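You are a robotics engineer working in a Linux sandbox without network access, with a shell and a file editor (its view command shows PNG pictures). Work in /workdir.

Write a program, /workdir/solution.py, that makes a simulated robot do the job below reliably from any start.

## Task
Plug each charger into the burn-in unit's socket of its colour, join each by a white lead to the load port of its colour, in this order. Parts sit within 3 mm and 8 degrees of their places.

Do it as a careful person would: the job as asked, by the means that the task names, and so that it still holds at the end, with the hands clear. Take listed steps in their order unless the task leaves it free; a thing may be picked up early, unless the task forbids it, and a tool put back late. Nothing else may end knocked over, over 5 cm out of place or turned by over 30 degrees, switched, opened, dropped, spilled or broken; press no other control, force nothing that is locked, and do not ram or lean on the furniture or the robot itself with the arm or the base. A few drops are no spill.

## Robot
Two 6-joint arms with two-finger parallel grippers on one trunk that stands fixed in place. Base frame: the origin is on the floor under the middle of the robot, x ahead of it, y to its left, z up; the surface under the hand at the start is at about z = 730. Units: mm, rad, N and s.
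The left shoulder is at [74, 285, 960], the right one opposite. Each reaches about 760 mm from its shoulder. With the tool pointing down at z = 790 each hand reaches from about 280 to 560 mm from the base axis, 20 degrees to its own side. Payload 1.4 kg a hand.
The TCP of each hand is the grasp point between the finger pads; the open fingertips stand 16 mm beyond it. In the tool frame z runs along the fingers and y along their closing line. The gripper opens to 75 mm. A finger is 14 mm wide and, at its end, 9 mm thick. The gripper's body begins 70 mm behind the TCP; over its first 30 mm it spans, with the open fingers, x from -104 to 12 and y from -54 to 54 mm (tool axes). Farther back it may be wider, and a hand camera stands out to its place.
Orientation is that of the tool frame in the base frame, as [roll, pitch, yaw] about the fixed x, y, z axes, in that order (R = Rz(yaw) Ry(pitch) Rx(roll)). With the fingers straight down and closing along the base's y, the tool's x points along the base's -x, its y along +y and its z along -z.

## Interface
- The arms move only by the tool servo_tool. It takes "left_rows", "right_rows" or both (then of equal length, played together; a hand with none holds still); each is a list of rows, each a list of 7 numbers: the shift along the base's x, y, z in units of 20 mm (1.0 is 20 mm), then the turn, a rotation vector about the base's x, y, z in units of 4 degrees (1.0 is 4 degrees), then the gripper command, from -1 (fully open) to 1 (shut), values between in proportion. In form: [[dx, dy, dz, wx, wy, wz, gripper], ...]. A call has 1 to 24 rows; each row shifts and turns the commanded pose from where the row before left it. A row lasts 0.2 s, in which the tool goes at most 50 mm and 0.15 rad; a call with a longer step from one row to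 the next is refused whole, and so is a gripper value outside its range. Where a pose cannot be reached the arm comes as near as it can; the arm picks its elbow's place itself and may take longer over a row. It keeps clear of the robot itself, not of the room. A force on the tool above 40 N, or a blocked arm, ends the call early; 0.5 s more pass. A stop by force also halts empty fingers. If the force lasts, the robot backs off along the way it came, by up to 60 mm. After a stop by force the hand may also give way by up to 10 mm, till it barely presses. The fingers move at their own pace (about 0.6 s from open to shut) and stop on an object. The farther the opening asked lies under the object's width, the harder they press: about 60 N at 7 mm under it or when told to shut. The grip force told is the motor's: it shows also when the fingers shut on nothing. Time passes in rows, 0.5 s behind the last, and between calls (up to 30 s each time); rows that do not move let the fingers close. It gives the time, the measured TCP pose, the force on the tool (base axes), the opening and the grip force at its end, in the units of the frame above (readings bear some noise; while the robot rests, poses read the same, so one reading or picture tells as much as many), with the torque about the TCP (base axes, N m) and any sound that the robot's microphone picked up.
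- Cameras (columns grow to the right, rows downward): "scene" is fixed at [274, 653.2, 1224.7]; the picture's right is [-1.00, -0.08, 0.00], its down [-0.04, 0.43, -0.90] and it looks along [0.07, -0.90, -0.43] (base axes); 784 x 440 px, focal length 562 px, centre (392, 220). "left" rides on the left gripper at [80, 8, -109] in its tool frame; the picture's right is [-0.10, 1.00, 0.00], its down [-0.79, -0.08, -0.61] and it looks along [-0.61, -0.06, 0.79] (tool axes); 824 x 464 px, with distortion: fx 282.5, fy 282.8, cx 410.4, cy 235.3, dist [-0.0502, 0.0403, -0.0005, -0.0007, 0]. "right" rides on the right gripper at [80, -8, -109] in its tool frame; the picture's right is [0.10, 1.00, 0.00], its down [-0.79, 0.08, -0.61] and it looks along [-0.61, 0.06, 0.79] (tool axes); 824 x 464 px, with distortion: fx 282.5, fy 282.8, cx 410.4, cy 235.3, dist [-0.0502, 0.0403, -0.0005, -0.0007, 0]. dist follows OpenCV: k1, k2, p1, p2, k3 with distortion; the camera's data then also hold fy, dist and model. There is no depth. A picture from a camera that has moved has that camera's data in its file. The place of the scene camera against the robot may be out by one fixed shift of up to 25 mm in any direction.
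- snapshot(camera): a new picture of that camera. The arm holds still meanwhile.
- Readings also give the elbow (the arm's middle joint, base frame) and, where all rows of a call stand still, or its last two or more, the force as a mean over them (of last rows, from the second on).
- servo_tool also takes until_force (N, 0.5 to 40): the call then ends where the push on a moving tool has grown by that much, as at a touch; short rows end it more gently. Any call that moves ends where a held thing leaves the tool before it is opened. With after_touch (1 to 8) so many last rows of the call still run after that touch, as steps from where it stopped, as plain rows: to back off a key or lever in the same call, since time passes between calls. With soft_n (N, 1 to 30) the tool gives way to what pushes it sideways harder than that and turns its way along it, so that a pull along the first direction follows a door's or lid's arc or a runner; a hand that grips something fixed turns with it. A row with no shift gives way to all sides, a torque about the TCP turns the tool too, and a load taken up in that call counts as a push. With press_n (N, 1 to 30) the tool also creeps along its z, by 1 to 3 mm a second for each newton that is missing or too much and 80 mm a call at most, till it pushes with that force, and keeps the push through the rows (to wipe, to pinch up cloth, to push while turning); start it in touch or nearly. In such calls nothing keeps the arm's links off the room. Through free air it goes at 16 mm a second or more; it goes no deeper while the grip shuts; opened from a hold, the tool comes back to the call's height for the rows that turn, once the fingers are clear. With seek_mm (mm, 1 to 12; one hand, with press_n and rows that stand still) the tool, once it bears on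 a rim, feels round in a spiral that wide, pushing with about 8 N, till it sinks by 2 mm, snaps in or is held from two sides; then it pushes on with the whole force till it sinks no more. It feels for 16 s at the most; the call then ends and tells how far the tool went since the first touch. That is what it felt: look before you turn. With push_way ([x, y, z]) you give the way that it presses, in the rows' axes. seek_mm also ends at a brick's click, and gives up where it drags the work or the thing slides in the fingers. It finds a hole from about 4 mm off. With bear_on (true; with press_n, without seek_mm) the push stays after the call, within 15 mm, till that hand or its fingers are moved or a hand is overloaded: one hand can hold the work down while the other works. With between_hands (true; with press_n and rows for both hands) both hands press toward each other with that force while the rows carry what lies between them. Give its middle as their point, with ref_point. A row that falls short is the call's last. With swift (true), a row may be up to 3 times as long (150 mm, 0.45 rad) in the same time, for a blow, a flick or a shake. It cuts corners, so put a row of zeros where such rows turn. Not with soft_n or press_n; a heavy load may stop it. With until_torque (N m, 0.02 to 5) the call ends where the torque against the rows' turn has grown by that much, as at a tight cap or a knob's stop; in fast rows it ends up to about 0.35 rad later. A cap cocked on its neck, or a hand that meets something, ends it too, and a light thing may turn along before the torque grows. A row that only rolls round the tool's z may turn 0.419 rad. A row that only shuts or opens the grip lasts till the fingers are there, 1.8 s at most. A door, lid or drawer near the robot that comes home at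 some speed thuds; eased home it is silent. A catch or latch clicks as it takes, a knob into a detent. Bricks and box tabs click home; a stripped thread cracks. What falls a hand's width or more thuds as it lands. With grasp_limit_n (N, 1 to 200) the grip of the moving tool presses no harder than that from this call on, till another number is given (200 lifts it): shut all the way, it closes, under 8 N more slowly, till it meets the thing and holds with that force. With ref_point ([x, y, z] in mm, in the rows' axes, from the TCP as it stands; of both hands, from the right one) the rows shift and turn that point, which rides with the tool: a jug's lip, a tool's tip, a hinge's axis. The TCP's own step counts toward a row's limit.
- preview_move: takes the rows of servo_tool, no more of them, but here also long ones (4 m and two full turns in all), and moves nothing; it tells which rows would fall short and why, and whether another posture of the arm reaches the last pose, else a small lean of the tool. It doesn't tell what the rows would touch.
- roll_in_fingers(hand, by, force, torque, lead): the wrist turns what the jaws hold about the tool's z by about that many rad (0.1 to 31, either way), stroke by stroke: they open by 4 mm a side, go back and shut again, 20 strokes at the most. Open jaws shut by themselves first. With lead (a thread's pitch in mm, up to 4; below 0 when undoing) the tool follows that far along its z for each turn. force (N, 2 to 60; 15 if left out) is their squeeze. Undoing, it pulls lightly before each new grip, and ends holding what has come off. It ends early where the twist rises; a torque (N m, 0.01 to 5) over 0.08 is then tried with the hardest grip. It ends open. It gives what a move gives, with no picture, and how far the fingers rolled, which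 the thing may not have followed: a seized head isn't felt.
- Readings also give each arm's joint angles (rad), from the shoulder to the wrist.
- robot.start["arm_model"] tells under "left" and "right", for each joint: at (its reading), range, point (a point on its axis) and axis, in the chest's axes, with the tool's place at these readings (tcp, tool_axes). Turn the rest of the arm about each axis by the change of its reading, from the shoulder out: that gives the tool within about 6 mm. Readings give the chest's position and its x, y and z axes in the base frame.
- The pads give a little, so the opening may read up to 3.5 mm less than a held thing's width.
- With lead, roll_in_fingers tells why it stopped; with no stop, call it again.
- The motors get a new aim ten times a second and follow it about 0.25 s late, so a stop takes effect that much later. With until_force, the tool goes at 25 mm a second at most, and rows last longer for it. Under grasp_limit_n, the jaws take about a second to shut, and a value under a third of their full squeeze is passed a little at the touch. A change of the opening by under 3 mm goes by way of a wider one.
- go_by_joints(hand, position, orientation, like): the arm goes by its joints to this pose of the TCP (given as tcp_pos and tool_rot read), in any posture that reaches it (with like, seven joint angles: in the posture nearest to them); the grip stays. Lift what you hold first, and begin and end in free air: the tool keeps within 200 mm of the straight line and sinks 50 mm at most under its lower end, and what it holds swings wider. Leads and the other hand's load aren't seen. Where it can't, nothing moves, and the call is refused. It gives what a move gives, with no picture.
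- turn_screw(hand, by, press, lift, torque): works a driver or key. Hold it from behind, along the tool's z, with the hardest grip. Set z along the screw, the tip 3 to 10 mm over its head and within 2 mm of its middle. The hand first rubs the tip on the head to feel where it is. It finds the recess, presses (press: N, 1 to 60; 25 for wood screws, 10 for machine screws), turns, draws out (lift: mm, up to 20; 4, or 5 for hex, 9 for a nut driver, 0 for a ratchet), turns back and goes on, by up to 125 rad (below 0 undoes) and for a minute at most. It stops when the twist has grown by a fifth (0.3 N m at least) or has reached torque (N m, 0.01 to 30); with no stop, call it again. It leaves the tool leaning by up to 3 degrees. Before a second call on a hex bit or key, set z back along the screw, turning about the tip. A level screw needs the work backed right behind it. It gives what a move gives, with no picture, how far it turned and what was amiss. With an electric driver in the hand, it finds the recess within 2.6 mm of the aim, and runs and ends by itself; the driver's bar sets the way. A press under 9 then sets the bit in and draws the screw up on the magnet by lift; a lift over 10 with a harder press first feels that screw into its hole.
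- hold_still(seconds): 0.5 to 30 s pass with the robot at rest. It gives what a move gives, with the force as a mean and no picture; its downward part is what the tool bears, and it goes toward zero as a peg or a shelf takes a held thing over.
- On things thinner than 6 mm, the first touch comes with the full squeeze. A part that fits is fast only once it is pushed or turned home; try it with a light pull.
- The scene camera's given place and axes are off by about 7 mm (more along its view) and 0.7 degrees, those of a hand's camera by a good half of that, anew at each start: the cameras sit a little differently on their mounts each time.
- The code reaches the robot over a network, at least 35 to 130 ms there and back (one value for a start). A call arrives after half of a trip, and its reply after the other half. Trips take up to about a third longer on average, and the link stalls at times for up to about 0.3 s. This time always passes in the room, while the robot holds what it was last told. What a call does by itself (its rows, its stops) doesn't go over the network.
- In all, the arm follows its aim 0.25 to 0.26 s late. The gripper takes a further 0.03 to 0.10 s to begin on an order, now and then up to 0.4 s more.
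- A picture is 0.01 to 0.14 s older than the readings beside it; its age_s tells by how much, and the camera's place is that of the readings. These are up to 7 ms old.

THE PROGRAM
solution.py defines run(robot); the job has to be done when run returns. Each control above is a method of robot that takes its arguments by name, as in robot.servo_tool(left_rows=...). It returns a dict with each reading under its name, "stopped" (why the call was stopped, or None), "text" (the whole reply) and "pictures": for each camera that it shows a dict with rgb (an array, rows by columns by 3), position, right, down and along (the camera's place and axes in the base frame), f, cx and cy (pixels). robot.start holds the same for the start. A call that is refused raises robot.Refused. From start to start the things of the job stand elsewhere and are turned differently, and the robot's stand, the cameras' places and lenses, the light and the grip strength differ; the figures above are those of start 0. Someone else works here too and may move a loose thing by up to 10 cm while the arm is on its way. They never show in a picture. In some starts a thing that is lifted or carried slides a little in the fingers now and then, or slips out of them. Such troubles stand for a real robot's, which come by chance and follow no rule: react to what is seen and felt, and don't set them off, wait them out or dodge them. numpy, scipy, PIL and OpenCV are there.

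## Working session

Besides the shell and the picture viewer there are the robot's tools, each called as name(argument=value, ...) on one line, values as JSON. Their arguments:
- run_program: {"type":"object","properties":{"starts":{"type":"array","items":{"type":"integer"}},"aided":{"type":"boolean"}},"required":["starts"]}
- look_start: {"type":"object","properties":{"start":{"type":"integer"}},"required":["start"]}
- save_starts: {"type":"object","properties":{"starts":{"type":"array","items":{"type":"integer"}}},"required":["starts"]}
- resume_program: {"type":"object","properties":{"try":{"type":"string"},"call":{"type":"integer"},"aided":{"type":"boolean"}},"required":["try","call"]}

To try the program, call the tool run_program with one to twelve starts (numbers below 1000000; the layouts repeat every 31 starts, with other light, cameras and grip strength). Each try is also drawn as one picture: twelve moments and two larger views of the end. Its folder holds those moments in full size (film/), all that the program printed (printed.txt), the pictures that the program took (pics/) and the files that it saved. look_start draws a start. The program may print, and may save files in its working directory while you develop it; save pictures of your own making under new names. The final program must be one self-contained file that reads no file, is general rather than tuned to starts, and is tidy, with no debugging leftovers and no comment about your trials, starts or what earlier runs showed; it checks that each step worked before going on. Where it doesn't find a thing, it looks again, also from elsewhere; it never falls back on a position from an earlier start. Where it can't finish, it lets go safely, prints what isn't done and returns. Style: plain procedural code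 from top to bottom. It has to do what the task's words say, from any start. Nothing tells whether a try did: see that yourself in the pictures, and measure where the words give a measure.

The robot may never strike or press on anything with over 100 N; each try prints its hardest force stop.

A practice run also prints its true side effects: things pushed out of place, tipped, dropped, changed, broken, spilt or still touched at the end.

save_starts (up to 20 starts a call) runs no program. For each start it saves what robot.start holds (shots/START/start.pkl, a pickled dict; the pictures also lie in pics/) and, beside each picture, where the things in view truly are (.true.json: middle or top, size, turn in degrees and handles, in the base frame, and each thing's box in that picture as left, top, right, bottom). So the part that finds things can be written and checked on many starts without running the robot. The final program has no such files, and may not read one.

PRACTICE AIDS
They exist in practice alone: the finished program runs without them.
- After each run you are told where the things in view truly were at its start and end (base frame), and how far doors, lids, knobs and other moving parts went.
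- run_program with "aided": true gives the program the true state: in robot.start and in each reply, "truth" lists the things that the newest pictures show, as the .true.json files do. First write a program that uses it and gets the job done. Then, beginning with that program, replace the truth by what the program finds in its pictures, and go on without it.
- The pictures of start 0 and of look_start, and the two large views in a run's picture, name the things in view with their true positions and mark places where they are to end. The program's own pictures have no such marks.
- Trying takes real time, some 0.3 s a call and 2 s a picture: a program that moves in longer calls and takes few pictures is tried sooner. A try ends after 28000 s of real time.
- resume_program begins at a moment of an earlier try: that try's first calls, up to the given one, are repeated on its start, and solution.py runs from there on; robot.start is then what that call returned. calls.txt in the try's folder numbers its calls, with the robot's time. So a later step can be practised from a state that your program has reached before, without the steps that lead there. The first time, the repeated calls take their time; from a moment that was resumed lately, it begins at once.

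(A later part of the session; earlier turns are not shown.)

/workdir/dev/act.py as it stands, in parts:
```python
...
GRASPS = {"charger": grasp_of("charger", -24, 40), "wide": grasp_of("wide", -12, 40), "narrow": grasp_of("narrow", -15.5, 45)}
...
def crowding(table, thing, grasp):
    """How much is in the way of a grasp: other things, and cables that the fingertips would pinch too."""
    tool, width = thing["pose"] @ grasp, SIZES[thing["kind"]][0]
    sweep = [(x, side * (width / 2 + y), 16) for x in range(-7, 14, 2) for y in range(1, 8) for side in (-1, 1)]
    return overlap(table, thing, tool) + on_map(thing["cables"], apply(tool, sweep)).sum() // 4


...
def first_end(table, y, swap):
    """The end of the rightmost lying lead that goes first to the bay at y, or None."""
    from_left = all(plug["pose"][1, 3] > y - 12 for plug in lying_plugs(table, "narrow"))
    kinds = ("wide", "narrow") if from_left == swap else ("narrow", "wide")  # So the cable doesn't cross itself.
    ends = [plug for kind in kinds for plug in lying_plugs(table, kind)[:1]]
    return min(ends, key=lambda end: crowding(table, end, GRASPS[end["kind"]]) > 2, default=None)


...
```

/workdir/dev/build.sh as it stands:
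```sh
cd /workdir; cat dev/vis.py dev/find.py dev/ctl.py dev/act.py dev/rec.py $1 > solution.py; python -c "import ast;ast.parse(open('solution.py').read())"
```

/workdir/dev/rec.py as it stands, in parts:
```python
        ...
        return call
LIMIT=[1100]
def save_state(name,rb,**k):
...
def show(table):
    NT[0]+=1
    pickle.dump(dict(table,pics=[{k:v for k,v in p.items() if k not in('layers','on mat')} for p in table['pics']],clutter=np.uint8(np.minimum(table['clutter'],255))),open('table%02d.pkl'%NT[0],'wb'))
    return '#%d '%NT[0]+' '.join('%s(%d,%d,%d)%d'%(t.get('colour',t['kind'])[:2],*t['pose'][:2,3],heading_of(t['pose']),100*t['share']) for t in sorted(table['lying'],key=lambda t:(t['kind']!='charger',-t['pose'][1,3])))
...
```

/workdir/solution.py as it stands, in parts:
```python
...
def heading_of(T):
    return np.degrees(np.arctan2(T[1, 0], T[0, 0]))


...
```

View /workdir/dev/m.png

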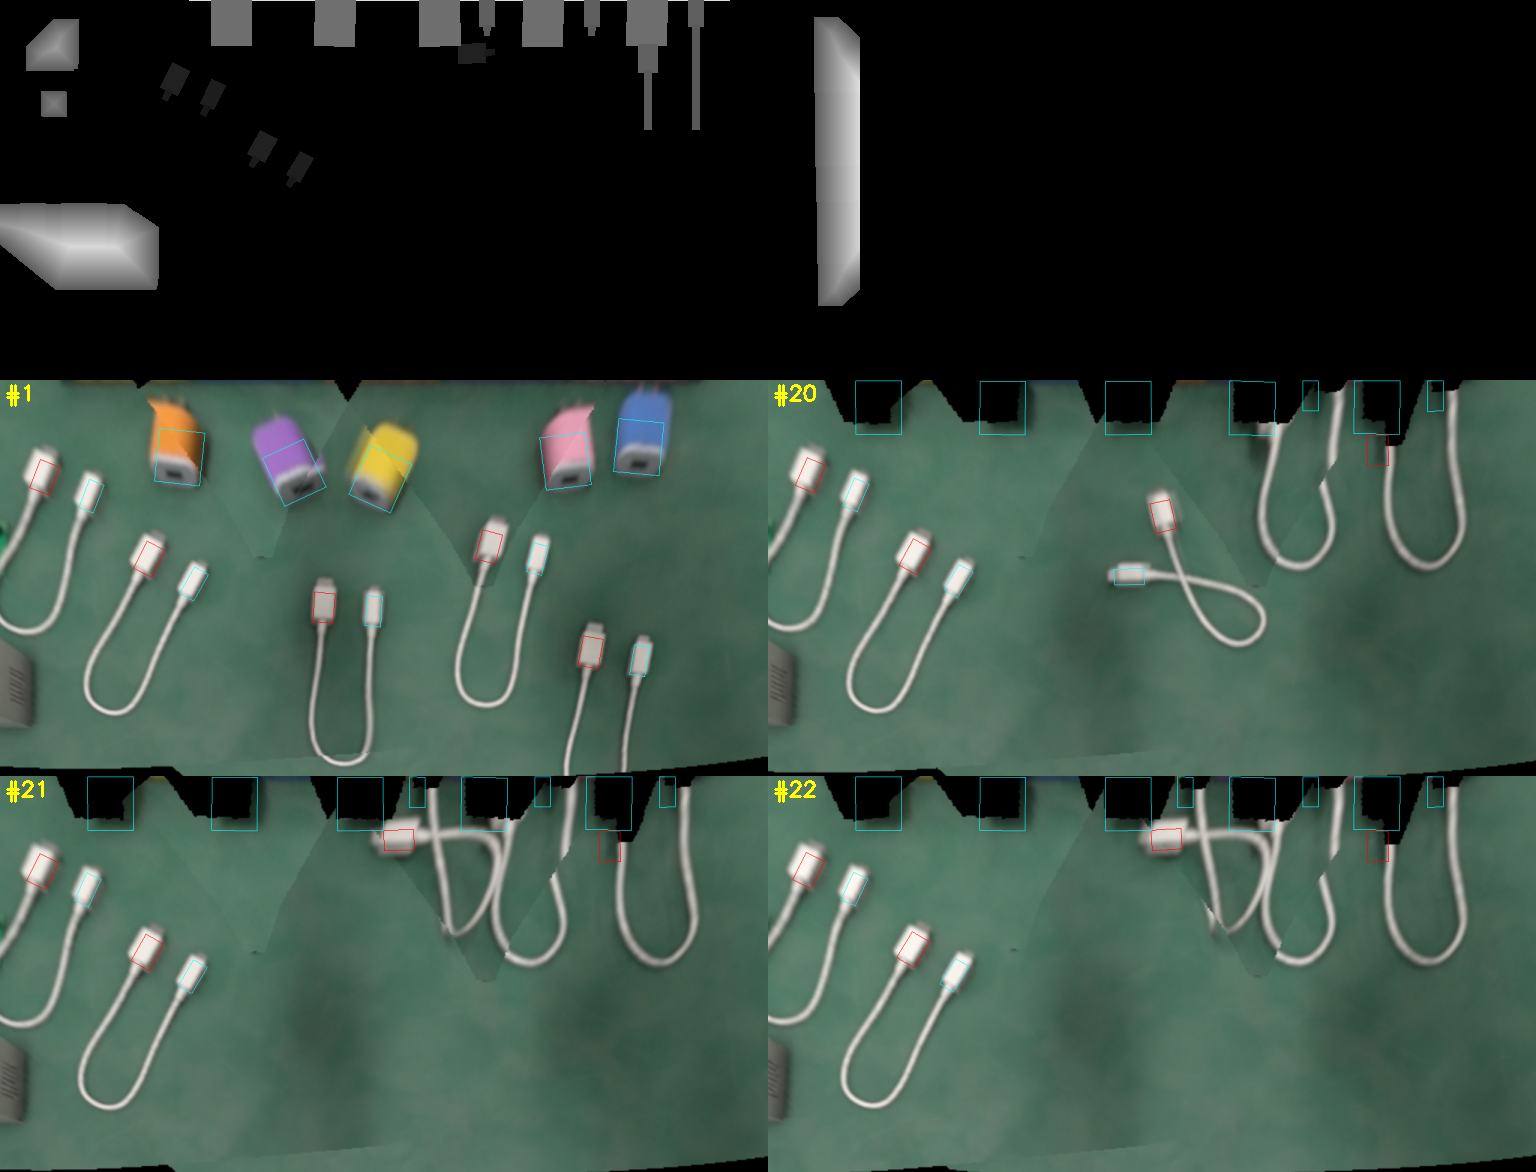

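```bash
cd /workdir && python - <<'E'
def sub(f,a,b):
    s=open(f).read(); assert s.count(a)==1,(f,a,s.count(a)); open(f,'w').write(s.replace(a,b))
A='dev/act.py'
sub(A,'''    return min(ends, key=lambda end: crowding(table, end, GRASPS[end["kind"]]) > 2, default=None)
''','''    handy = [end for end in ends if crowding(table, end, GRASPS[end["kind"]]) <= 2 and abs(heading_of(end["pose"])) < 65]
    return next(iter(handy + ends), None)
''')
sub('dev/rec.py','LIMIT=[1100]','LIMIT=[1200]')
# keep the logs small
sub('dev/rec.py',"pickle.dump(dict(table,pics=[{k:v for k,v in p.items() if k not in('layers','on mat')} for p in table['pics']],","pickle.dump(dict(table,lying=[{k:v for k,v in t.items() if k!='cables'} for t in table['lying']],pics=[{k:v for k,v in p.items() if k not in('layers','on mat')} for p in table['pics']],")
E
bash dev/build.sh; python - <<'E'
import ast,builtins
src=open('/workdir/solution.py').read(); t=ast.parse(src)
defined=set(dir(builtins))
for n in ast.walk(t):
    if isinstance(n,(ast.FunctionDef,ast.ClassDef)): defined.add(n.name)
    elif isinstance(n,ast.Name) and isinstance(n.ctx,ast.Store): defined.add(n.id)
    elif isinstance(n,ast.arg): defined.add(n.arg)
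    elif isinstance(n,ast.alias): defined.add((n.asname or n.name).split('.')[0])
    elif isinstance(n,ast.ExceptHandler) and n.name: defined.add(n.name)
print({n.id for n in ast.walk(t) if isinstance(n,ast.Name)}-defined)
E
sed -n '/^def plug_in/,$p' dev/act.py; rm -f runs/015*/table*
```

```text
set()
def plug_in(arms, table, part, thing, keep_clear, attempt):
    """One go at seating a part, which stands loose in its socket or lies as this thing; notes it as plugged once it is home."""
    arm, seen, firm = arms_for(arms, part["pose"])[0], None, False
    if seated_pose(table["pics"], part) is not None:
        hover_over(arm, part)
        seen = check_socket(arm, part)
    if seen is None:
        arm = thing and fetch(arms, table, thing, part["pose"], keep_clear, attempt)
        if arm is None:
            return
        firm = "snap" in arm["heard"]
        let_go(arm)
        seen = check_socket(arm, part)
    if seen is not None and not (firm and is_home(seen, part)):
        firm = push_again(arm, part, seen)
        seen = check_socket(arm, part)
    if firm and is_home(seen, part):
        arm["plugged"][part["colour"], part["kind"]] = dict(part, pose=seen)

# ---------------------------------------------------------------- the job

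TIME_LIMIT = 7200.0


def blocks(charger, y):
    """Whether a lying charger is in the way of another that goes into the socket at y."""
    corners = apply(charger["pose"], [(x, side, 0) for x in (0, -CHARGER_LENGTH) for side in (-17, 17)])
    return corners[:, 0].max() > -95 and corners[:, 1].min() < y + 28 and corners[:, 1].max() > y - 28


def look_over(arms, bays, plugged, thorough):
    """Survey the table; if thorough, also strike out the plugged parts that are no longer home."""
    if arms["right"]["time"] > TIME_LIMIT:
        raise TimeoutError("it has taken too long")
    pics = survey(arms, thorough)
    for (colour, kind), part in reversed(list(plugged.items())) if thorough else []:
        covered = kind == "charger" and (colour, "wide") in plugged
        if not covered and not is_home(seated_pose(pics, part), part):
            P_("MISSING", colour, kind)  #D
            del plugged[colour, kind]
    loose = [colour for colour in bays if (colour, "charger") not in plugged]
    return read_table(pics, loose, list(plugged.values()))


def plug_chargers(arms, bays, plugged):
    """Plug in the chargers, first moving any that lie before another's socket."""
    attempts = dict.fromkeys(bays, 0)
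    for _ in range(40):
        waiting = {colour: y for colour, y in bays.items() if (colour, "charger") not in plugged}
        if all(attempts[colour] > 7 for colour in waiting):
            return
        table = look_over(arms, bays, plugged, any(attempts[colour] > 1 for colour in waiting))
        chargers = {thing["colour"]: thing for thing in table["lying"] if thing["kind"] == "charger"}
        blockers = {colour: [other for other in chargers if colour in chargers and other != colour and blocks(chargers[other], y)]
                    for colour, y in waiting.items()}
        clear_of = {colour: [y for other, y in waiting.items() if other != colour] for colour in waiting}
        ready = [colour for colour in waiting if not blockers[colour] and attempts[colour] <= 7]
        if ready:
            colour = min(ready, key=lambda colour: attempts[colour] - 2.5 * (colour not in chargers))  # A missing one is sought first.
            part = {"kind": "charger", "colour": colour, "pose": pose((-0.8, waiting[colour], PORT_HEIGHT))}
            plug_in(arms, table, part, chargers.get(colour), clear_of[colour], attempts[colour])
            attempts[colour] += 1
            continue
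        places = {colour: places_for(arms, table, chargers[colour], waiting[colour], clear_of[colour])
                  for others in blockers.values() for colour in others}
        for colour in sorted((colour for colour in places if places[colour]), key=lambda colour: places[colour][0][0]):
            if set_aside(arms, table, chargers[colour], places[colour]):
                break


def lying_plugs(table, kind):
    """The lying plugs of a kind, from right to left."""
    return sorted((thing for thing in table["lying"] if thing["kind"] == kind), key=lambda thing: thing["pose"][1, 3])


def other_end(table, seated, kind):
    """The lying plug of a kind that the cable from a seated one runs to, or None."""
    ends, costs = lying_plugs(table, kind), []
    for plug in [seated] + lying_plugs(table, seated["kind"]):
        tracks = [cable_tracks(pic, plug["pose"]) for pic in table["pics"]]
        costs.append([min(20, *[lead_cost(track, end["pose"]) for track in tracks]) for end in ends])
    P_("  costs", np.array(costs).round(1).tolist())  #D
    pairs = dict(zip(*linear_sum_assignment(costs)))
    traced = [costs[start][end] < 20 for start, end in pairs.items()]
    return ends[pairs[0]] if 0 in pairs and (traced[0] or len(ends) == len(costs) and all(traced[1:])) else None


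def first_end(table, y, swap):
    """The end of the rightmost lying lead that goes first to the bay at y, or None."""
    from_left = all(plug["pose"][1, 3] > y - 12 for plug in lying_plugs(table, "narrow"))
    kinds = ("wide", "narrow") if from_left == swap else ("narrow", "wide")  # So the cable doesn't cross itself.
    ends = [plug for kind in kinds for plug in lying_plugs(table, kind)[:1]]
    handy = [end for end in ends if crowding(table, end, GRASPS[end["kind"]]) <= 2 and abs(heading_of(end["pose"])) < 65]
    return next(iter(handy + ends), None)


def join_bay(arms, bays, plugged, colour):
    """Run a lead from a plugged-in charger to its load port."""
    attempts = {"wide": 0, "narrow": 0}
    while (colour, "charger") in plugged:
        kinds = [kind for kind in attempts if (colour, kind) not in plugged]
        tried = sum(attempts[kind] for kind in kinds)
        if not kinds or tried > 9:
            return
        seats = {"wide": plugged[colour, "charger"]["pose"] @ pose((-CHARGER_LENGTH, 0, 0)),
                 "narrow": pose((-0.8, bays[colour] + LOAD_OFFSET, PORT_HEIGHT))}
        before = len(plugged)
        table = look_over(arms, bays, plugged, tried > 1)
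        if len(plugged) < before:
            continue
        if len(kinds) == 2:
            plug = first_end(table, bays[colour], swap=tried // 4 == 1)
            kind = plug["kind"] if plug else kinds[tried % 2]
        else:
            kind = kinds[0]
            plug = other_end(table, plugged[colour, "wide" if kind == "narrow" else "narrow"], kind)
        plug_in(arms, table, {"kind": kind, "colour": colour, "pose": seats[kind]}, plug, [], attempts[kind])
        attempts[kind] += 1


def do_job(arms, plugged):
    for arm in arms.values():
        park(arm["other"])
        pic = get_bearings(arm)
        if pic is None:
            print("The burn-in unit was not found.")
            return
    bays = dict(zip(bay_colours(pic), BAYS))
    P_(bays)  #D
    for _ in range(3):
        plug_chargers(arms, bays, plugged)
        save_state("s1", arms["left"]["robot"], arms=arms, bays=bays, plugged=plugged)  #D
        for colour in reversed(bays):
            join_bay(arms, bays, plugged, colour)
        look_over(arms, bays, plugged, True)
        if len(plugged) == 3 * len(bays):
            return


def run(robot):
    plugged = {}
    arms = {name: new_arm(robot, name, plugged) for name in ("left", "right")}
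    arms["left"]["other"], arms["right"]["other"] = arms["right"], arms["left"]
    try:
        do_job(arms, plugged)
    except Exception as error:
        P_(traceback.format_exc())  #D
        LIMIT[0] += 40  #D
        print("The work was broken off:", error)
    for arm in sorted(arms.values(), key=holds, reverse=True):
        if holds(arm):
            x, _, z = in_unit(arm)[:3, 3]
            lay_down(arm, pose((min(0, -110 - x), 0, 15 - z)) @ in_unit(arm))
        park(arm)
    for colour in HUES:
        if (colour, "charger") not in plugged:
            print(f"Not done: the {colour} charger is not plugged in.")
        if (colour, "wide") not in plugged or (colour, "narrow") not in plugged:
            print(f"Not done: the {colour} charger is not joined to its load port.")
    if len(plugged) == 3 * len(HUES):
        print("All five chargers are plugged in and joined to their load ports.")
```

run_program(starts=[4,7,10,12,13,14,15,16,17,18,19,38], aided=true)

```text
start 4: the program ran to its end; ended at 1746 s after 778 calls; force stops 0; side effects: none; picture: runs/017_start4/film.png
truly, at the start (base frame, mm): yellow charger middle [446.0, -225.0, 740.0], turned -106.0 degrees; blue charger middle [454.0, -414.0, 740.0], turned -77.0 degrees; orange charger middle [468.0, -42.0, 740.0], turned -98.0 degrees; purple charger middle [441.0, -133.0, 740.0], turned -90.0 degrees; pink charger middle [466.0, -336.0, 740.0], turned -112.0 degrees; white lead middle [261.0, -81.0, 733.0]; wide usb plug middle [317.0, -21.0, 735.0], turned -59.0 degrees; narrow usb plug middle [338.0, -58.0, 735.0], turned -59.0 degrees; white lead middle [240.0, -169.0, 733.0]; wide usb plug middle [309.0, -124.0, 735.0], turned -72.0 degrees; narrow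 usb plug middle [321.0, -164.0, 735.0], turned -72.0 degrees; white lead middle [292.0, -276.0, 732.0]; wide usb plug middle [358.0, -231.0, 735.0], turned -65.0 degrees; narrow usb plug middle [375.0, -269.0, 735.0], turned -65.0 degrees; white lead middle [248.0, -354.0, 733.0]; wide usb plug middle [311.0, -301.0, 735.0], turned -65.0 degrees
truly, at the end (base frame, mm): yellow charger middle [506.0, -4.0, 757.0], turned -90.0 degrees; blue charger middle [506.0, -108.0, 757.0], turned -90.0 degrees; orange charger middle [506.0, -212.0, 757.0], turned -90.0 degrees; purple charger middle [505.0, -316.0, 757.0], turned -89.0 degrees; pink charger middle [505.0, -420.0, 757.0], turned -90.0 degrees; white lead middle [409.0, -42.0, 746.0]; wide usb plug middle [462.0, -4.0, 758.0], turned -90.0 degrees; narrow usb plug middle [504.0, -52.0, 758.0], turned -89.0 degrees; white lead middle [410.0, -146.0, 746.0]; wide usb plug middle [462.0, -107.0, 758.0], turned -90.0 degrees; narrow usb plug middle [504.0, -156.0, 758.0], turned -89.0 degrees; white lead middle [409.0, -246.0, 745.0]; wide usb plug middle [462.0, -212.0, 758.0], turned -90.0 degrees; narrow usb plug middle [505.0, -260.0, 757.0], turned -89.0 degrees; white lead middle [414.0, -365.0, 745.0]; wide usb plug middle [462.0, -317.0, 758.0], turned -89.0 degrees
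All five chargers are plugged in and joined to their load ports.

start 7: the program ran to its end; ended at 1557 s after 703 calls; force stops 0; side effects: none; picture: runs/017_start7/film.png
truly, at the start (base frame, mm): yellow charger middle [449.0, -198.0, 740.0], turned -92.0 degrees; blue charger middle [440.0, -400.0, 740.0], turned -98.0 degrees; orange charger middle [465.0, -21.0, 740.0], turned -84.0 degrees; purple charger middle [465.0, -114.0, 740.0], turned -74.0 degrees; pink charger middle [459.0, -332.0, 740.0], turned -89.0 degrees; white lead middle [270.0, -54.0, 733.0]; wide usb plug middle [329.0, 3.0, 735.0], turned -61.0 degrees; narrow usb plug middle [349.0, -34.0, 735.0], turned -61.0 degrees; white lead middle [265.0, -137.0, 733.0]; wide usb plug middle [343.0, -110.0, 735.0], turned -86.0 degrees; narrow usb plug middle [344.0, -152.0, 735.0], turned -86.0 degrees; white lead middle [256.0, -200.0, 733.0]; wide usb plug middle [337.0, -213.0, 735.0], turned -114.0 degrees; narrow usb plug middle [319.0, -251.0, 735.0], turned -114.0 degrees; white lead middle [279.0, -328.0, 733.0]; wide usb plug middle [361.0, -319.0, 735.0], turned -99.0 degrees
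truly, at the end (base frame, mm): yellow charger middle [506.0, -4.0, 757.0], turned -90.0 degrees; blue charger middle [506.0, -108.0, 757.0], turned -90.0 degrees; orange charger middle [506.0, -212.0, 757.0], turned -90.0 degrees; purple charger middle [506.0, -316.0, 757.0], turned -89.0 degrees; pink charger middle [506.0, -420.0, 757.0], turned -90.0 degrees; white lead middle [410.0, -43.0, 746.0]; wide usb plug middle [462.0, -3.0, 757.0], turned -90.0 degrees; narrow usb plug middle [505.0, -52.0, 757.0], turned -90.0 degrees; white lead middle [410.0, -147.0, 746.0]; wide usb plug middle [461.0, -107.0, 759.0], turned -90.0 degrees; narrow usb plug middle [505.0, -156.0, 757.0], turned -90.0 degrees; white lead middle [410.0, -249.0, 746.0]; wide usb plug middle [462.0, -212.0, 758.0], turned -90.0 degrees; narrow usb plug middle [504.0, -260.0, 758.0], turned -89.0 degrees; white lead middle [410.0, -358.0, 745.0]; wide usb plug middle [462.0, -317.0, 756.0], turned -89.0 degrees
All five chargers are plugged in and joined to their load ports.

start 10: the program ran to its end; ended at 1928 s after 820 calls; force stops 0; side effects: none; picture: runs/017_start10/film.png
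truly, at the start (base frame, mm): yellow charger middle [494.0, -233.0, 740.0], turned -115.0 degrees; blue charger middle [522.0, -446.0, 740.0], turned -96.0 degrees; orange charger middle [514.0, -63.0, 740.0], turned -98.0 degrees; purple charger middle [500.0, -154.0, 740.0], turned -66.0 degrees; pink charger middle [510.0, -382.0, 740.0], turned -82.0 degrees; white lead middle [407.0, 62.0, 733.0]; wide usb plug middle [488.0, 51.0, 735.0], turned -113.0 degrees; narrow usb plug middle [471.0, 13.0, 735.0], turned -113.0 degrees; white lead middle [340.0, -16.0, 733.0]; wide usb plug middle [420.0, -36.0, 735.0], turned -119.0 degrees; narrow usb plug middle [398.0, -72.0, 735.0], turned -119.0 degrees; white lead middle [299.0, -197.0, 733.0]; wide usb plug middle [380.0, -181.0, 735.0], turned -94.0 degrees; narrow usb plug middle [376.0, -223.0, 735.0], turned -94.0 degrees; white lead middle [349.0, -322.0, 733.0]; wide usb plug middle [431.0, -320.0, 735.0], turned -104.0 degrees
truly, at the end (base frame, mm): yellow charger middle [556.0, -4.0, 757.0], turned -90.0 degrees; blue charger middle [556.0, -108.0, 757.0], turned -91.0 degrees; orange charger middle [556.0, -212.0, 757.0], turned -90.0 degrees; purple charger middle [556.0, -316.0, 757.0], turned -90.0 degrees; pink charger middle [556.0, -420.0, 757.0], turned -90.0 degrees; white lead middle [459.0, -42.0, 746.0]; wide usb plug middle [512.0, -3.0, 756.0], turned -90.0 degrees; narrow usb plug middle [554.0, -52.0, 757.0], turned -89.0 degrees; white lead middle [462.0, -149.0, 744.0]; wide usb plug middle [512.0, -106.0, 757.0], turned -92.0 degrees; narrow usb plug middle [555.0, -156.0, 757.0], turned -90.0 degrees; white lead middle [460.0, -250.0, 745.0]; wide usb plug middle [512.0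, -212.0, 756.0], turned -90.0 degrees; narrow usb plug middle [555.0, -260.0, 757.0], turned -90.0 degrees; white lead middle [460.0, -356.0, 747.0]; wide usb plug middle [512.0, -316.0, 758.0], turned -89.0 degrees
All five chargers are plugged in and joined to their load ports.

start 12: the program ran to its end; ended at 2041 s after 947 calls; force stops 0; side effects: none; picture: runs/017_start12/film.png
truly, at the start (base frame, mm): yellow charger middle [519.0, -155.0, 740.0], turned -100.0 degrees; blue charger middle [511.0, -340.0, 740.0], turned -121.0 degrees; orange charger middle [487.0, 69.0, 740.0], turned -104.0 degrees; purple charger middle [483.0, -83.0, 740.0], turned -87.0 degrees; pink charger middle [517.0, -242.0, 740.0], turned -100.0 degrees; white lead middle [305.0, 85.0, 733.0]; wide usb plug middle [379.0, 121.0, 735.0], turned -80.0 degrees; narrow usb plug middle [386.0, 79.0, 735.0], turned -80.0 degrees; white lead middle [295.0, -24.0, 733.0]; wide usb plug middle [376.0, -15.0, 735.0], turned -99.0 degrees; narrow usb plug middle [369.0, -56.0, 735.0], turned -99.0 degrees; white lead middle [326.0, -106.0, 733.0]; wide usb plug middle [408.0, -107.0, 735.0], turned -106.0 degrees; narrow usb plug middle [396.0, -147.0, 735.0], turned -106.0 degrees; white lead middle [328.0, -195.0, 733.0]; wide usb plug middle [410.0, -193.0, 735.0], turned -104.0 degrees
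truly, at the end (base frame, mm): yellow charger middle [556.0, 96.0, 758.0], turned -90.0 degrees; blue charger middle [556.0, -8.0, 757.0], turned -90.0 degrees; orange charger middle [556.0, -112.0, 757.0], turned -90.0 degrees; purple charger middle [555.0, -216.0, 757.0], turned -90.0 degrees; pink charger middle [555.0, -320.0, 757.0], turned -89.0 degrees; white lead middle [465.0, 47.0, 745.0]; wide usb plug middle [512.0, 97.0, 758.0], turned -91.0 degrees; narrow usb plug middle [555.0, 48.0, 757.0], turned -89.0 degrees; white lead middle [460.0, -46.0, 746.0]; wide usb plug middle [512.0, -8.0, 758.0], turned -90.0 degrees; narrow usb plug middle [555.0, -56.0, 758.0], turned -90.0 degrees; white lead middle [460.0, -150.0, 745.0]; wide usb plug middle [512.0, -112.0, 757.0], turned -90.0 degrees; narrow usb plug middle [555.0, -160.0, 757.0], turned -90.0 degrees; white lead middle [460.0, -256.0, 745.0]; wide usb plug middle [512.0, -216.0, 758.0], turned -90.0 degrees
All five chargers are plugged in and joined to their load ports.

start 13: the program ran to its end; ended at 2182 s after 1203 calls; force stops 6, the hardest at 52 N; side effects: none; picture: runs/017_start13/film.png
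truly, at the start (base frame, mm): yellow charger middle [440.0, -197.0, 740.0], turned -92.0 degrees; blue charger middle [453.0, -436.0, 740.0], turned -87.0 degrees; orange charger middle [465.0, -65.0, 740.0], turned -92.0 degrees; purple charger middle [461.0, -129.0, 740.0], turned -80.0 degrees; pink charger middle [462.0, -374.0, 740.0], turned -82.0 degrees; white lead middle [302.0, 66.0, 749.0]; wide usb plug middle [372.0, 36.0, 735.0], turned -128.0 degrees; narrow usb plug middle [345.0, 4.0, 735.0], turned -128.0 degrees; white lead middle [297.0, -21.0, 733.0]; wide usb plug middle [373.0, -53.0, 735.0], turned -128.0 degrees; narrow usb plug middle [346.0, -86.0, 735.0], turned -128.0 degrees; white lead middle [250.0, -169.0, 733.0]; wide usb plug middle [333.0, -171.0, 735.0], turned -106.0 degrees; narrow usb plug middle [320.0, -211.0, 735.0], turned -106.0 degrees; white lead middle [373.0, -281.0, 733.0]; wide usb plug middle [455.0, -269.0, 735.0], turned -97.0 degrees
truly, at the end (base frame, mm): yellow charger middle [506.0, -4.0, 757.0], turned -90.0 degrees; blue charger middle [505.0, -108.0, 757.0], turned -91.0 degrees; orange charger middle [505.0, -212.0, 757.0], turned -90.0 degrees; purple charger middle [506.0, -316.0, 756.0], turned -90.0 degrees; pink charger middle [506.0, -420.0, 756.0], turned -90.0 degrees; white lead middle [302.0, 66.0, 749.0]; wide usb plug middle [372.0, 36.0, 735.0], turned -128.0 degrees; narrow usb plug middle [345.0, 4.0, 735.0], turned -128.0 degrees; white lead middle [297.0, -21.0, 733.0]; wide usb plug middle [373.0, -53.0, 735.0], turned -128.0 degrees; narrow usb plug middle [346.0, -86.0, 735.0], turned -128.0 degrees; white lead middle [253.0, -167.0, 733.0]; wide usb plug middle [336.0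, -162.0, 735.0], turned -102.0 degrees; narrow usb plug middle [325.0, -202.0, 735.0], turned -102.0 degrees; white lead middle [409.0, -352.0, 742.0]; wide usb plug middle [462.0, -316.0, 755.0], turned -90.0 degrees
The work was broken off: call limit
Not done: the orange charger is not joined to its load port.
Not done: the yellow charger is not joined to its load port.
Not done: the blue charger is not joined to its load port.

start 14: the program ran to its end; ended at 3263 s after 1203 calls; force stops 0; side effects: none; picture: runs/017_start14/film.png
truly, at the start (base frame, mm): yellow charger middle [503.0, -109.0, 740.0], turned -91.0 degrees; blue charger middle [502.0, -327.0, 740.0], turned -81.0 degrees; orange charger middle [509.0, 63.0, 740.0], turned -65.0 degrees; purple charger middle [505.0, -42.0, 740.0], turned -81.0 degrees; pink charger middle [491.0, -245.0, 740.0], turned -129.0 degrees; white lead middle [271.0, 77.0, 733.0]; wide usb plug middle [353.0, 78.0, 735.0], turned -104.0 degrees; narrow usb plug middle [342.0, 38.0, 735.0], turned -104.0 degrees; white lead middle [352.0, -21.0, 733.0]; wide usb plug middle [433.0, -13.0, 735.0], turned -100.0 degrees; narrow usb plug middle [425.0, -55.0, 735.0], turned -100.0 degrees; white lead middle [330.0, -167.0, 733.0]; wide usb plug middle [400.0, -124.0, 735.0], turned -73.0 degrees; narrow usb plug middle [411.0, -164.0, 735.0], turned -73.0 degrees; white lead middle [302.0, -294.0, 733.0]; wide usb plug middle [364.0, -240.0, 735.0], turned -64.0 degrees
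truly, at the end (base frame, mm): yellow charger middle [556.0, 96.0, 757.0], turned -90.0 degrees; blue charger middle [494.0, -40.0, 740.0], turned -90.0 degrees; orange charger middle [444.0, -151.0, 740.0], turned -90.0 degrees; purple charger middle [556.0, -216.0, 757.0], turned -90.0 degrees; pink charger middle [556.0, -320.0, 757.0], turned -90.0 degrees; white lead middle [271.0, 77.0, 733.0]; wide usb plug middle [353.0, 78.0, 735.0], turned -104.0 degrees; narrow usb plug middle [342.0, 38.0, 735.0], turned -104.0 degrees; white lead middle [460.0, 55.0, 747.0]; wide usb plug middle [512.0, 96.0, 758.0], turned -90.0 degrees; narrow usb plug middle [554.0, 47.0, 758.0], turned -88.0 degrees; white lead middle [462.0, -281.0, 741.0]; wide usb plug middle [511.0, -218.0, 758.0], turned -83.0 degrees; narrow usb plug middle [463.0, -266.0, 736.0], turned -85.0 degrees; white lead middle [302.0, -294.0, 733.0]; wide usb plug middle [364.0, -240.0, 735.0], turned -64.0 degrees
The work was broken off: call limit
Not done: the orange charger is not plugged in.
Not done: the orange charger is not joined to its load port.
Not done: the blue charger is not plugged in.
Not done: the blue charger is not joined to its load port.
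Not done: the purple charger is not plugged in.
Not done: the purple charger is not joined to its load port.

start 15: the program ran to its end; ended at 1054 s after 522 calls; force stops 0; side effects: none; picture: runs/017_start15/film.png
truly, at the start (base frame, mm): yellow charger middle [489.0, -132.0, 740.0], turned -105.0 degrees; blue charger middle [508.0, -306.0, 740.0], turned -74.0 degrees; orange charger middle [496.0, 34.0, 740.0], turned -99.0 degrees; purple charger middle [502.0, -52.0, 740.0], turned -88.0 degrees; pink charger middle [497.0, -235.0, 740.0], turned -104.0 degrees; white lead middle [423.0, 132.0, 733.0]; wide usb plug middle [506.0, 128.0, 735.0], turned -108.0 degrees; narrow usb plug middle [492.0, 88.0, 735.0], turned -108.0 degrees; white lead middle [348.0, -26.0, 733.0]; wide usb plug middle [423.0, 7.0, 735.0], turned -81.0 degrees; narrow usb plug middle [428.0, -34.0, 735.0], turned -81.0 degrees; white lead middle [330.0, -105.0, 733.0]; wide usb plug middle [412.0, -104.0, 735.0], turned -105.0 degrees; narrow usb plug middle [400.0, -144.0, 735.0], turned -105.0 degrees; white lead middle [310.0, -212.0, 733.0]; wide usb plug middle [392.0, -214.0, 735.0], turned -106.0 degrees
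truly, at the end (base frame, mm): yellow charger middle [556.0, 96.0, 757.0], turned -90.0 degrees; blue charger middle [556.0, -8.0, 757.0], turned -90.0 degrees; orange charger middle [556.0, -112.0, 757.0], turned -90.0 degrees; purple charger middle [556.0, -216.0, 757.0], turned -90.0 degrees; pink charger middle [556.0, -320.0, 757.0], turned -90.0 degrees; white lead middle [465.0, 46.0, 745.0]; wide usb plug middle [512.0, 96.0, 759.0], turned -91.0 degrees; narrow usb plug middle [554.0, 47.0, 757.0], turned -88.0 degrees; white lead middle [460.0, -47.0, 746.0]; wide usb plug middle [512.0, -8.0, 758.0], turned -90.0 degrees; narrow usb plug middle [555.0, -56.0, 757.0], turned -90.0 degrees; white lead middle [460.0, -151.0, 745.0]; wide usb plug middle [512.0, -112.0, 758.0], turned -90.0 degrees; narrow usb plug middle [555.0, -160.0, 757.0], turned -90.0 degrees; white lead middle [461.0, -256.0, 746.0]; wide usb plug middle [512.0, -216.0, 758.0], turned -90.0 degrees
All five chargers are plugged in and joined to their load ports.

start 16: the program ran to its end; ended at 1447 s after 715 calls; force stops 0; side effects: none; picture: runs/017_start16/film.png
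truly, at the start (base frame, mm): yellow charger middle [491.0, -111.0, 740.0], turned -78.0 degrees; blue charger middle [518.0, -327.0, 740.0], turned -87.0 degrees; orange charger middle [510.0, 65.0, 740.0], turned -78.0 degrees; purple charger middle [519.0, -47.0, 740.0], turned -80.0 degrees; pink charger middle [512.0, -206.0, 740.0], turned -65.0 degrees; white lead middle [353.0, 94.0, 733.0]; wide usb plug middle [435.0, 83.0, 735.0], turned -113.0 degrees; narrow usb plug middle [418.0, 45.0, 735.0], turned -113.0 degrees; white lead middle [284.0, -42.0, 733.0]; wide usb plug middle [356.0, -4.0, 735.0], turned -77.0 degrees; narrow usb plug middle [364.0, -45.0, 735.0], turned -77.0 degrees; white lead middle [338.0, -158.0, 733.0]; wide usb plug middle [411.0, -122.0, 735.0], turned -79.0 degrees; narrow usb plug middle [418.0, -163.0, 735.0], turned -79.0 degrees; white lead middle [353.0, -215.0, 733.0]; wide usb plug middle [434.0, -203.0, 735.0], turned -97.0 degrees
truly, at the end (base frame, mm): yellow charger middle [556.0, 96.0, 757.0], turned -90.0 degrees; blue charger middle [556.0, -8.0, 757.0], turned -90.0 degrees; orange charger middle [556.0, -112.0, 757.0], turned -90.0 degrees; purple charger middle [555.0, -216.0, 757.0], turned -91.0 degrees; pink charger middle [556.0, -320.0, 757.0], turned -90.0 degrees; white lead middle [459.0, 60.0, 745.0]; wide usb plug middle [511.0, 96.0, 757.0], turned -90.0 degrees; narrow usb plug middle [555.0, 48.0, 757.0], turned -89.0 degrees; white lead middle [460.0, -44.0, 744.0]; wide usb plug middle [512.0, -7.0, 756.0], turned -91.0 degrees; narrow usb plug middle [555.0, -56.0, 757.0], turned -90.0 degrees; white lead middle [460.0, -151.0, 746.0]; wide usb plug middle [512.0, -112.0, 758.0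], turned -90.0 degrees; narrow usb plug middle [554.0, -160.0, 758.0], turned -90.0 degrees; white lead middle [460.0, -255.0, 746.0]; wide usb plug middle [511.0, -215.0, 758.0], turned -91.0 degrees
All five chargers are plugged in and joined to their load ports.

start 17: the program ran to its end; ended at 2776 s after 1203 calls; force stops 0; side effects: none; picture: runs/017_start17/film.png
truly, at the start (base frame, mm): yellow charger middle [520.0, -202.0, 740.0], turned -93.0 degrees; blue charger middle [488.0, -394.0, 740.0], turned -109.0 degrees; orange charger middle [494.0, -3.0, 740.0], turned -117.0 degrees; purple charger middle [494.0, -118.0, 740.0], turned -78.0 degrees; pink charger middle [499.0, -295.0, 740.0], turned -101.0 degrees; white lead middle [265.0, 15.0, 733.0]; wide usb plug middle [347.0, 10.0, 735.0], turned -109.0 degrees; narrow usb plug middle [332.0, -29.0, 735.0], turned -109.0 degrees; white lead middle [315.0, -34.0, 733.0]; wide usb plug middle [397.0, -43.0, 735.0], turned -111.0 degrees; narrow usb plug middle [381.0, -82.0, 735.0], turned -111.0 degrees; white lead middle [342.0, -193.0, 733.0]; wide usb plug middle [412.0, -151.0, 735.0], turned -74.0 degrees; narrow usb plug middle [422.0, -192.0, 735.0], turned -74.0 degrees; white lead middle [292.0, -263.0, 733.0]; wide usb plug middle [369.0, -233.0, 735.0], turned -84.0 degrees
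truly, at the end (base frame, mm): yellow charger middle [556.0, 46.0, 757.0], turned -90.0 degrees; blue charger middle [556.0, -58.0, 757.0], turned -90.0 degrees; orange charger middle [555.0, -162.0, 757.0], turned -90.0 degrees; purple charger middle [556.0, -266.0, 758.0], turned -90.0 degrees; pink charger middle [556.0, -370.0, 757.0], turned -89.0 degrees; white lead middle [455.0, -52.0, 742.0]; wide usb plug middle [512.0, -57.0, 758.0], turned -92.0 degrees; narrow usb plug middle [417.0, 36.0, 735.0], turned 17.0 degrees; white lead middle [422.0, 32.0, 745.0]; wide usb plug middle [512.0, 47.0, 756.0], turned -92.0 degrees; narrow usb plug middle [411.0, 10.0, 741.0], turned 50.0 degrees; white lead middle [460.0, -201.0, 746.0]; wide usb plug middle [512.0, -161.0, 758.0], turned -90.0 degrees; narrow usb plug middle [555.0, -210.0, 757.0], turned -90.0 degrees; white lead middle [462.0, -310.0, 746.0]; wide usb plug middle [512.0, -266.0, 759.0], turned -90.0 degrees
The work was broken off: call limit
Not done: the yellow charger is not joined to its load port.
Not done: the blue charger is not joined to its load port.

start 18: the program ran to its end; ended at 1664 s after 790 calls; force stops 0; side effects: none; picture: runs/017_start18/film.png
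truly, at the start (base frame, mm): yellow charger middle [513.0, -117.0, 740.0], turned -79.0 degrees; blue charger middle [496.0, -329.0, 740.0], turned -91.0 degrees; orange charger middle [516.0, 38.0, 740.0], turned -90.0 degrees; purple charger middle [484.0, -23.0, 740.0], turned -86.0 degrees; pink charger middle [491.0, -256.0, 740.0], turned -69.0 degrees; white lead middle [369.0, 26.0, 733.0]; wide usb plug middle [420.0, 90.0, 735.0], turned -53.0 degrees; narrow usb plug middle [444.0, 56.0, 735.0], turned -54.0 degrees; white lead middle [305.0, 3.0, 733.0]; wide usb plug middle [382.0, 33.0, 736.0], turned -84.0 degrees; narrow usb plug middle [385.0, -9.0, 735.0], turned -83.0 degrees; white lead middle [348.0, -71.0, 733.0]; wide usb plug middle [430.0, -76.0, 735.0], turned -108.0 degrees; narrow usb plug middle [415.0, -115.0, 735.0], turned -108.0 degrees; white lead middle [291.0, -226.0, 733.0]; wide usb plug middle [370.0, -204.0, 735.0], turned -90.0 degrees
truly, at the end (base frame, mm): yellow charger middle [556.0, 96.0, 757.0], turned -90.0 degrees; blue charger middle [556.0, -8.0, 757.0], turned -90.0 degrees; orange charger middle [556.0, -112.0, 758.0], turned -90.0 degrees; purple charger middle [556.0, -216.0, 757.0], turned -90.0 degrees; pink charger middle [555.0, -320.0, 757.0], turned -90.0 degrees; white lead middle [460.0, 55.0, 747.0]; wide usb plug middle [512.0, 96.0, 758.0], turned -89.0 degrees; narrow usb plug middle [554.0, 47.0, 758.0], turned -88.0 degrees; white lead middle [460.0, -43.0, 745.0]; wide usb plug middle [512.0, -8.0, 757.0], turned -90.0 degrees; narrow usb plug middle [555.0, -56.0, 758.0], turned -90.0 degrees; white lead middle [461.0, -155.0, 746.0]; wide usb plug middle [512.0, -112.0, 759.0],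 turned -90.0 degrees; narrow usb plug middle [554.0, -160.0, 757.0], turned -89.0 degrees; white lead middle [460.0, -254.0, 745.0]; wide usb plug middle [512.0, -216.0, 758.0], turned -90.0 degrees
All five chargers are plugged in and joined to their load ports.

start 19: the program ran to its end; ended at 3355 s after 1202 calls; force stops 0; side effects: none; picture: runs/017_start19/film.png
truly, at the start (base frame, mm): yellow charger middle [507.0, -91.0, 740.0], turned -95.0 degrees; blue charger middle [488.0, -331.0, 740.0], turned -123.0 degrees; orange charger middle [508.0, 43.0, 740.0], turned -103.0 degrees; purple charger middle [501.0, -26.0, 740.0], turned -90.0 degrees; pink charger middle [499.0, -254.0, 740.0], turned -98.0 degrees; white lead middle [363.0, 139.0, 732.0]; wide usb plug middle [446.0, 123.0, 735.0], turned -125.0 degrees; narrow usb plug middle [421.0, 90.0, 735.0], turned -125.0 degrees; white lead middle [323.0, -7.0, 733.0]; wide usb plug middle [401.0, 20.0, 735.0], turned -86.0 degrees; narrow usb plug middle [403.0, -22.0, 735.0], turned -86.0 degrees; white lead middle [335.0, -110.0, 733.0]; wide usb plug middle [417.0, -111.0, 735.0], turned -106.0 degrees; narrow usb plug middle [405.0, -151.0, 735.0], turned -106.0 degrees; white lead middle [312.0, -219.0, 733.0]; wide usb plug middle [394.0, -222.0, 735.0], turned -108.0 degrees
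truly, at the end (base frame, mm): yellow charger middle [556.0, 96.0, 757.0], turned -90.0 degrees; blue charger middle [556.0, -8.0, 757.0], turned -90.0 degrees; orange charger middle [556.0, -112.0, 757.0], turned -90.0 degrees; purple charger middle [556.0, -216.0, 757.0], turned -91.0 degrees; pink charger middle [555.0, -320.0, 757.0], turned -90.0 degrees; white lead middle [413.0, 83.0, 732.0]; wide usb plug middle [503.0, 103.0, 735.0], turned -94.0 degrees; narrow usb plug middle [477.0, 84.0, 735.0], turned -80.0 degrees; white lead middle [462.0, -51.0, 745.0]; wide usb plug middle [512.0, -8.0, 758.0], turned -91.0 degrees; narrow usb plug middle [555.0, -56.0, 757.0], turned -89.0 degrees; white lead middle [461.0, -149.0, 742.0]; wide usb plug middle [512.0, -112.0, 757.0], turned -90.0 degrees; narrow usb plug middle [555.0, -160.0, 756.0], turned -90.0 degrees; white lead middle [487.0, -45.0, 759.0]; wide usb plug middle [492.0, -174.0, 744.0], turned -9.0 degrees
The work was broken off: call limit
Not done: the yellow charger is not joined to its load port.
Not done: the purple charger is not joined to its load port.
Not done: the pink charger is not joined to its load port.

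start 38: the program ran to its end; ended at 1316 s after 634 calls; force stops 0; side effects: none; picture: runs/017_start38/film.png
truly, at the start (base frame, mm): yellow charger middle [449.0, -198.0, 740.0], turned -92.0 degrees; blue charger middle [440.0, -400.0, 740.0], turned -98.0 degrees; orange charger middle [465.0, -21.0, 740.0], turned -84.0 degrees; purple charger middle [465.0, -114.0, 740.0], turned -74.0 degrees; pink charger middle [459.0, -332.0, 740.0], turned -89.0 degrees; white lead middle [270.0, -54.0, 733.0]; wide usb plug middle [329.0, 3.0, 735.0], turned -61.0 degrees; narrow usb plug middle [349.0, -34.0, 735.0], turned -61.0 degrees; white lead middle [265.0, -137.0, 733.0]; wide usb plug middle [343.0, -110.0, 735.0], turned -86.0 degrees; narrow usb plug middle [344.0, -152.0, 735.0], turned -86.0 degrees; white lead middle [256.0, -200.0, 733.0]; wide usb plug middle [337.0, -213.0, 735.0], turned -114.0 degrees; narrow usb plug middle [319.0, -251.0, 735.0], turned -114.0 degrees; white lead middle [279.0, -328.0, 733.0]; wide usb plug middle [361.0, -319.0, 735.0], turned -99.0 degrees
truly, at the end (base frame, mm): yellow charger middle [506.0, -4.0, 757.0], turned -90.0 degrees; blue charger middle [506.0, -108.0, 757.0], turned -90.0 degrees; orange charger middle [506.0, -212.0, 757.0], turned -90.0 degrees; purple charger middle [506.0, -316.0, 757.0], turned -89.0 degrees; pink charger middle [506.0, -420.0, 757.0], turned -90.0 degrees; white lead middle [410.0, -44.0, 746.0]; wide usb plug middle [461.0, -4.0, 758.0], turned -90.0 degrees; narrow usb plug middle [505.0, -52.0, 757.0], turned -90.0 degrees; white lead middle [410.0, -148.0, 746.0]; wide usb plug middle [461.0, -107.0, 758.0], turned -90.0 degrees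; narrow usb plug middle [505.0, -156.0, 757.0], turned -89.0 degrees; white lead middle [410.0, -251.0, 745.0]; wide usb plug middle [461.0, -212.0, 758.0], turned -89.0 degrees; narrow usb plug middle [505.0, -260.0, 757.0], turned -89.0 degrees; white lead middle [410.0, -358.0, 747.0]; wide usb plug middle [462.0, -317.0, 757.0], turned -89.0 degrees
All five chargers are plugged in and joined to their load ports.
```

```bash
cd /workdir && ls dev runs | head -150 && wc -l dev/vis.py dev/find.py dev/ctl.py dev/act.py dev/rec.py solution.py
```

```text
dev:
a.png
a1.png
a1narrow.png
a1wide.png
a6.png
a6narrow.png
a6wide.png
act.py
b.png
build.sh
cmdlog.py
ctl.py
dv.py
ev.py
exp.py
find.py
fitparts.py
fitplugs.py
fitunit.py
fitunit2.py
kin.py
lib0.py
m.png
montage.py
o1.txt
o2.txt
old
pv.py
rec.py
replay.py
t1.py
t10.py
t11.py
t12.py
t13.py
t14.py
t15.py
t16.py
t17.py
t18.py
t19.py
t2.py
t20.py
t21.py
t22.py
t23.py
t24.py
t25.py
t26.py
t27.py
t28.py
t29.py
t3.py
t30.py
t31.py
t4.py
t5.py
t6.py
t7.py
t8.py
t9.py
tv.py
unitviews.pkl
v0.py
views_005_start1.pkl
views_005_start6.pkl
vis.py

runs:
010_start0
010_start1
010_start6
011_start0
011_start1
011_start6
012_start0
012_start1
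012_start6
013_start10
013_start11
013_start12
013_start2
013_start3
013_start4
013_start5
013_start7
013_start8
013_start9
014_start0
014_start1
014_start6
015_start0
015_start1
015_start2
015_start3
015_start4
015_start6
016_start0
016_start1
016_start10
016_start11
016_start2
016_start3
016_start4
016_start5
016_start6
016_start7
016_start8
016_start9
017_start10
017_start12
017_start13
017_start14
017_start15
017_start16
017_start17
017_start18
017_start19
017_start38
017_start4
017_start7
   352 dev/vis.py
   211 dev/find.py
   224 dev/ctl.py
   503 dev/act.py
    45 dev/rec.py
  1335 solution.py
  2670 total
```

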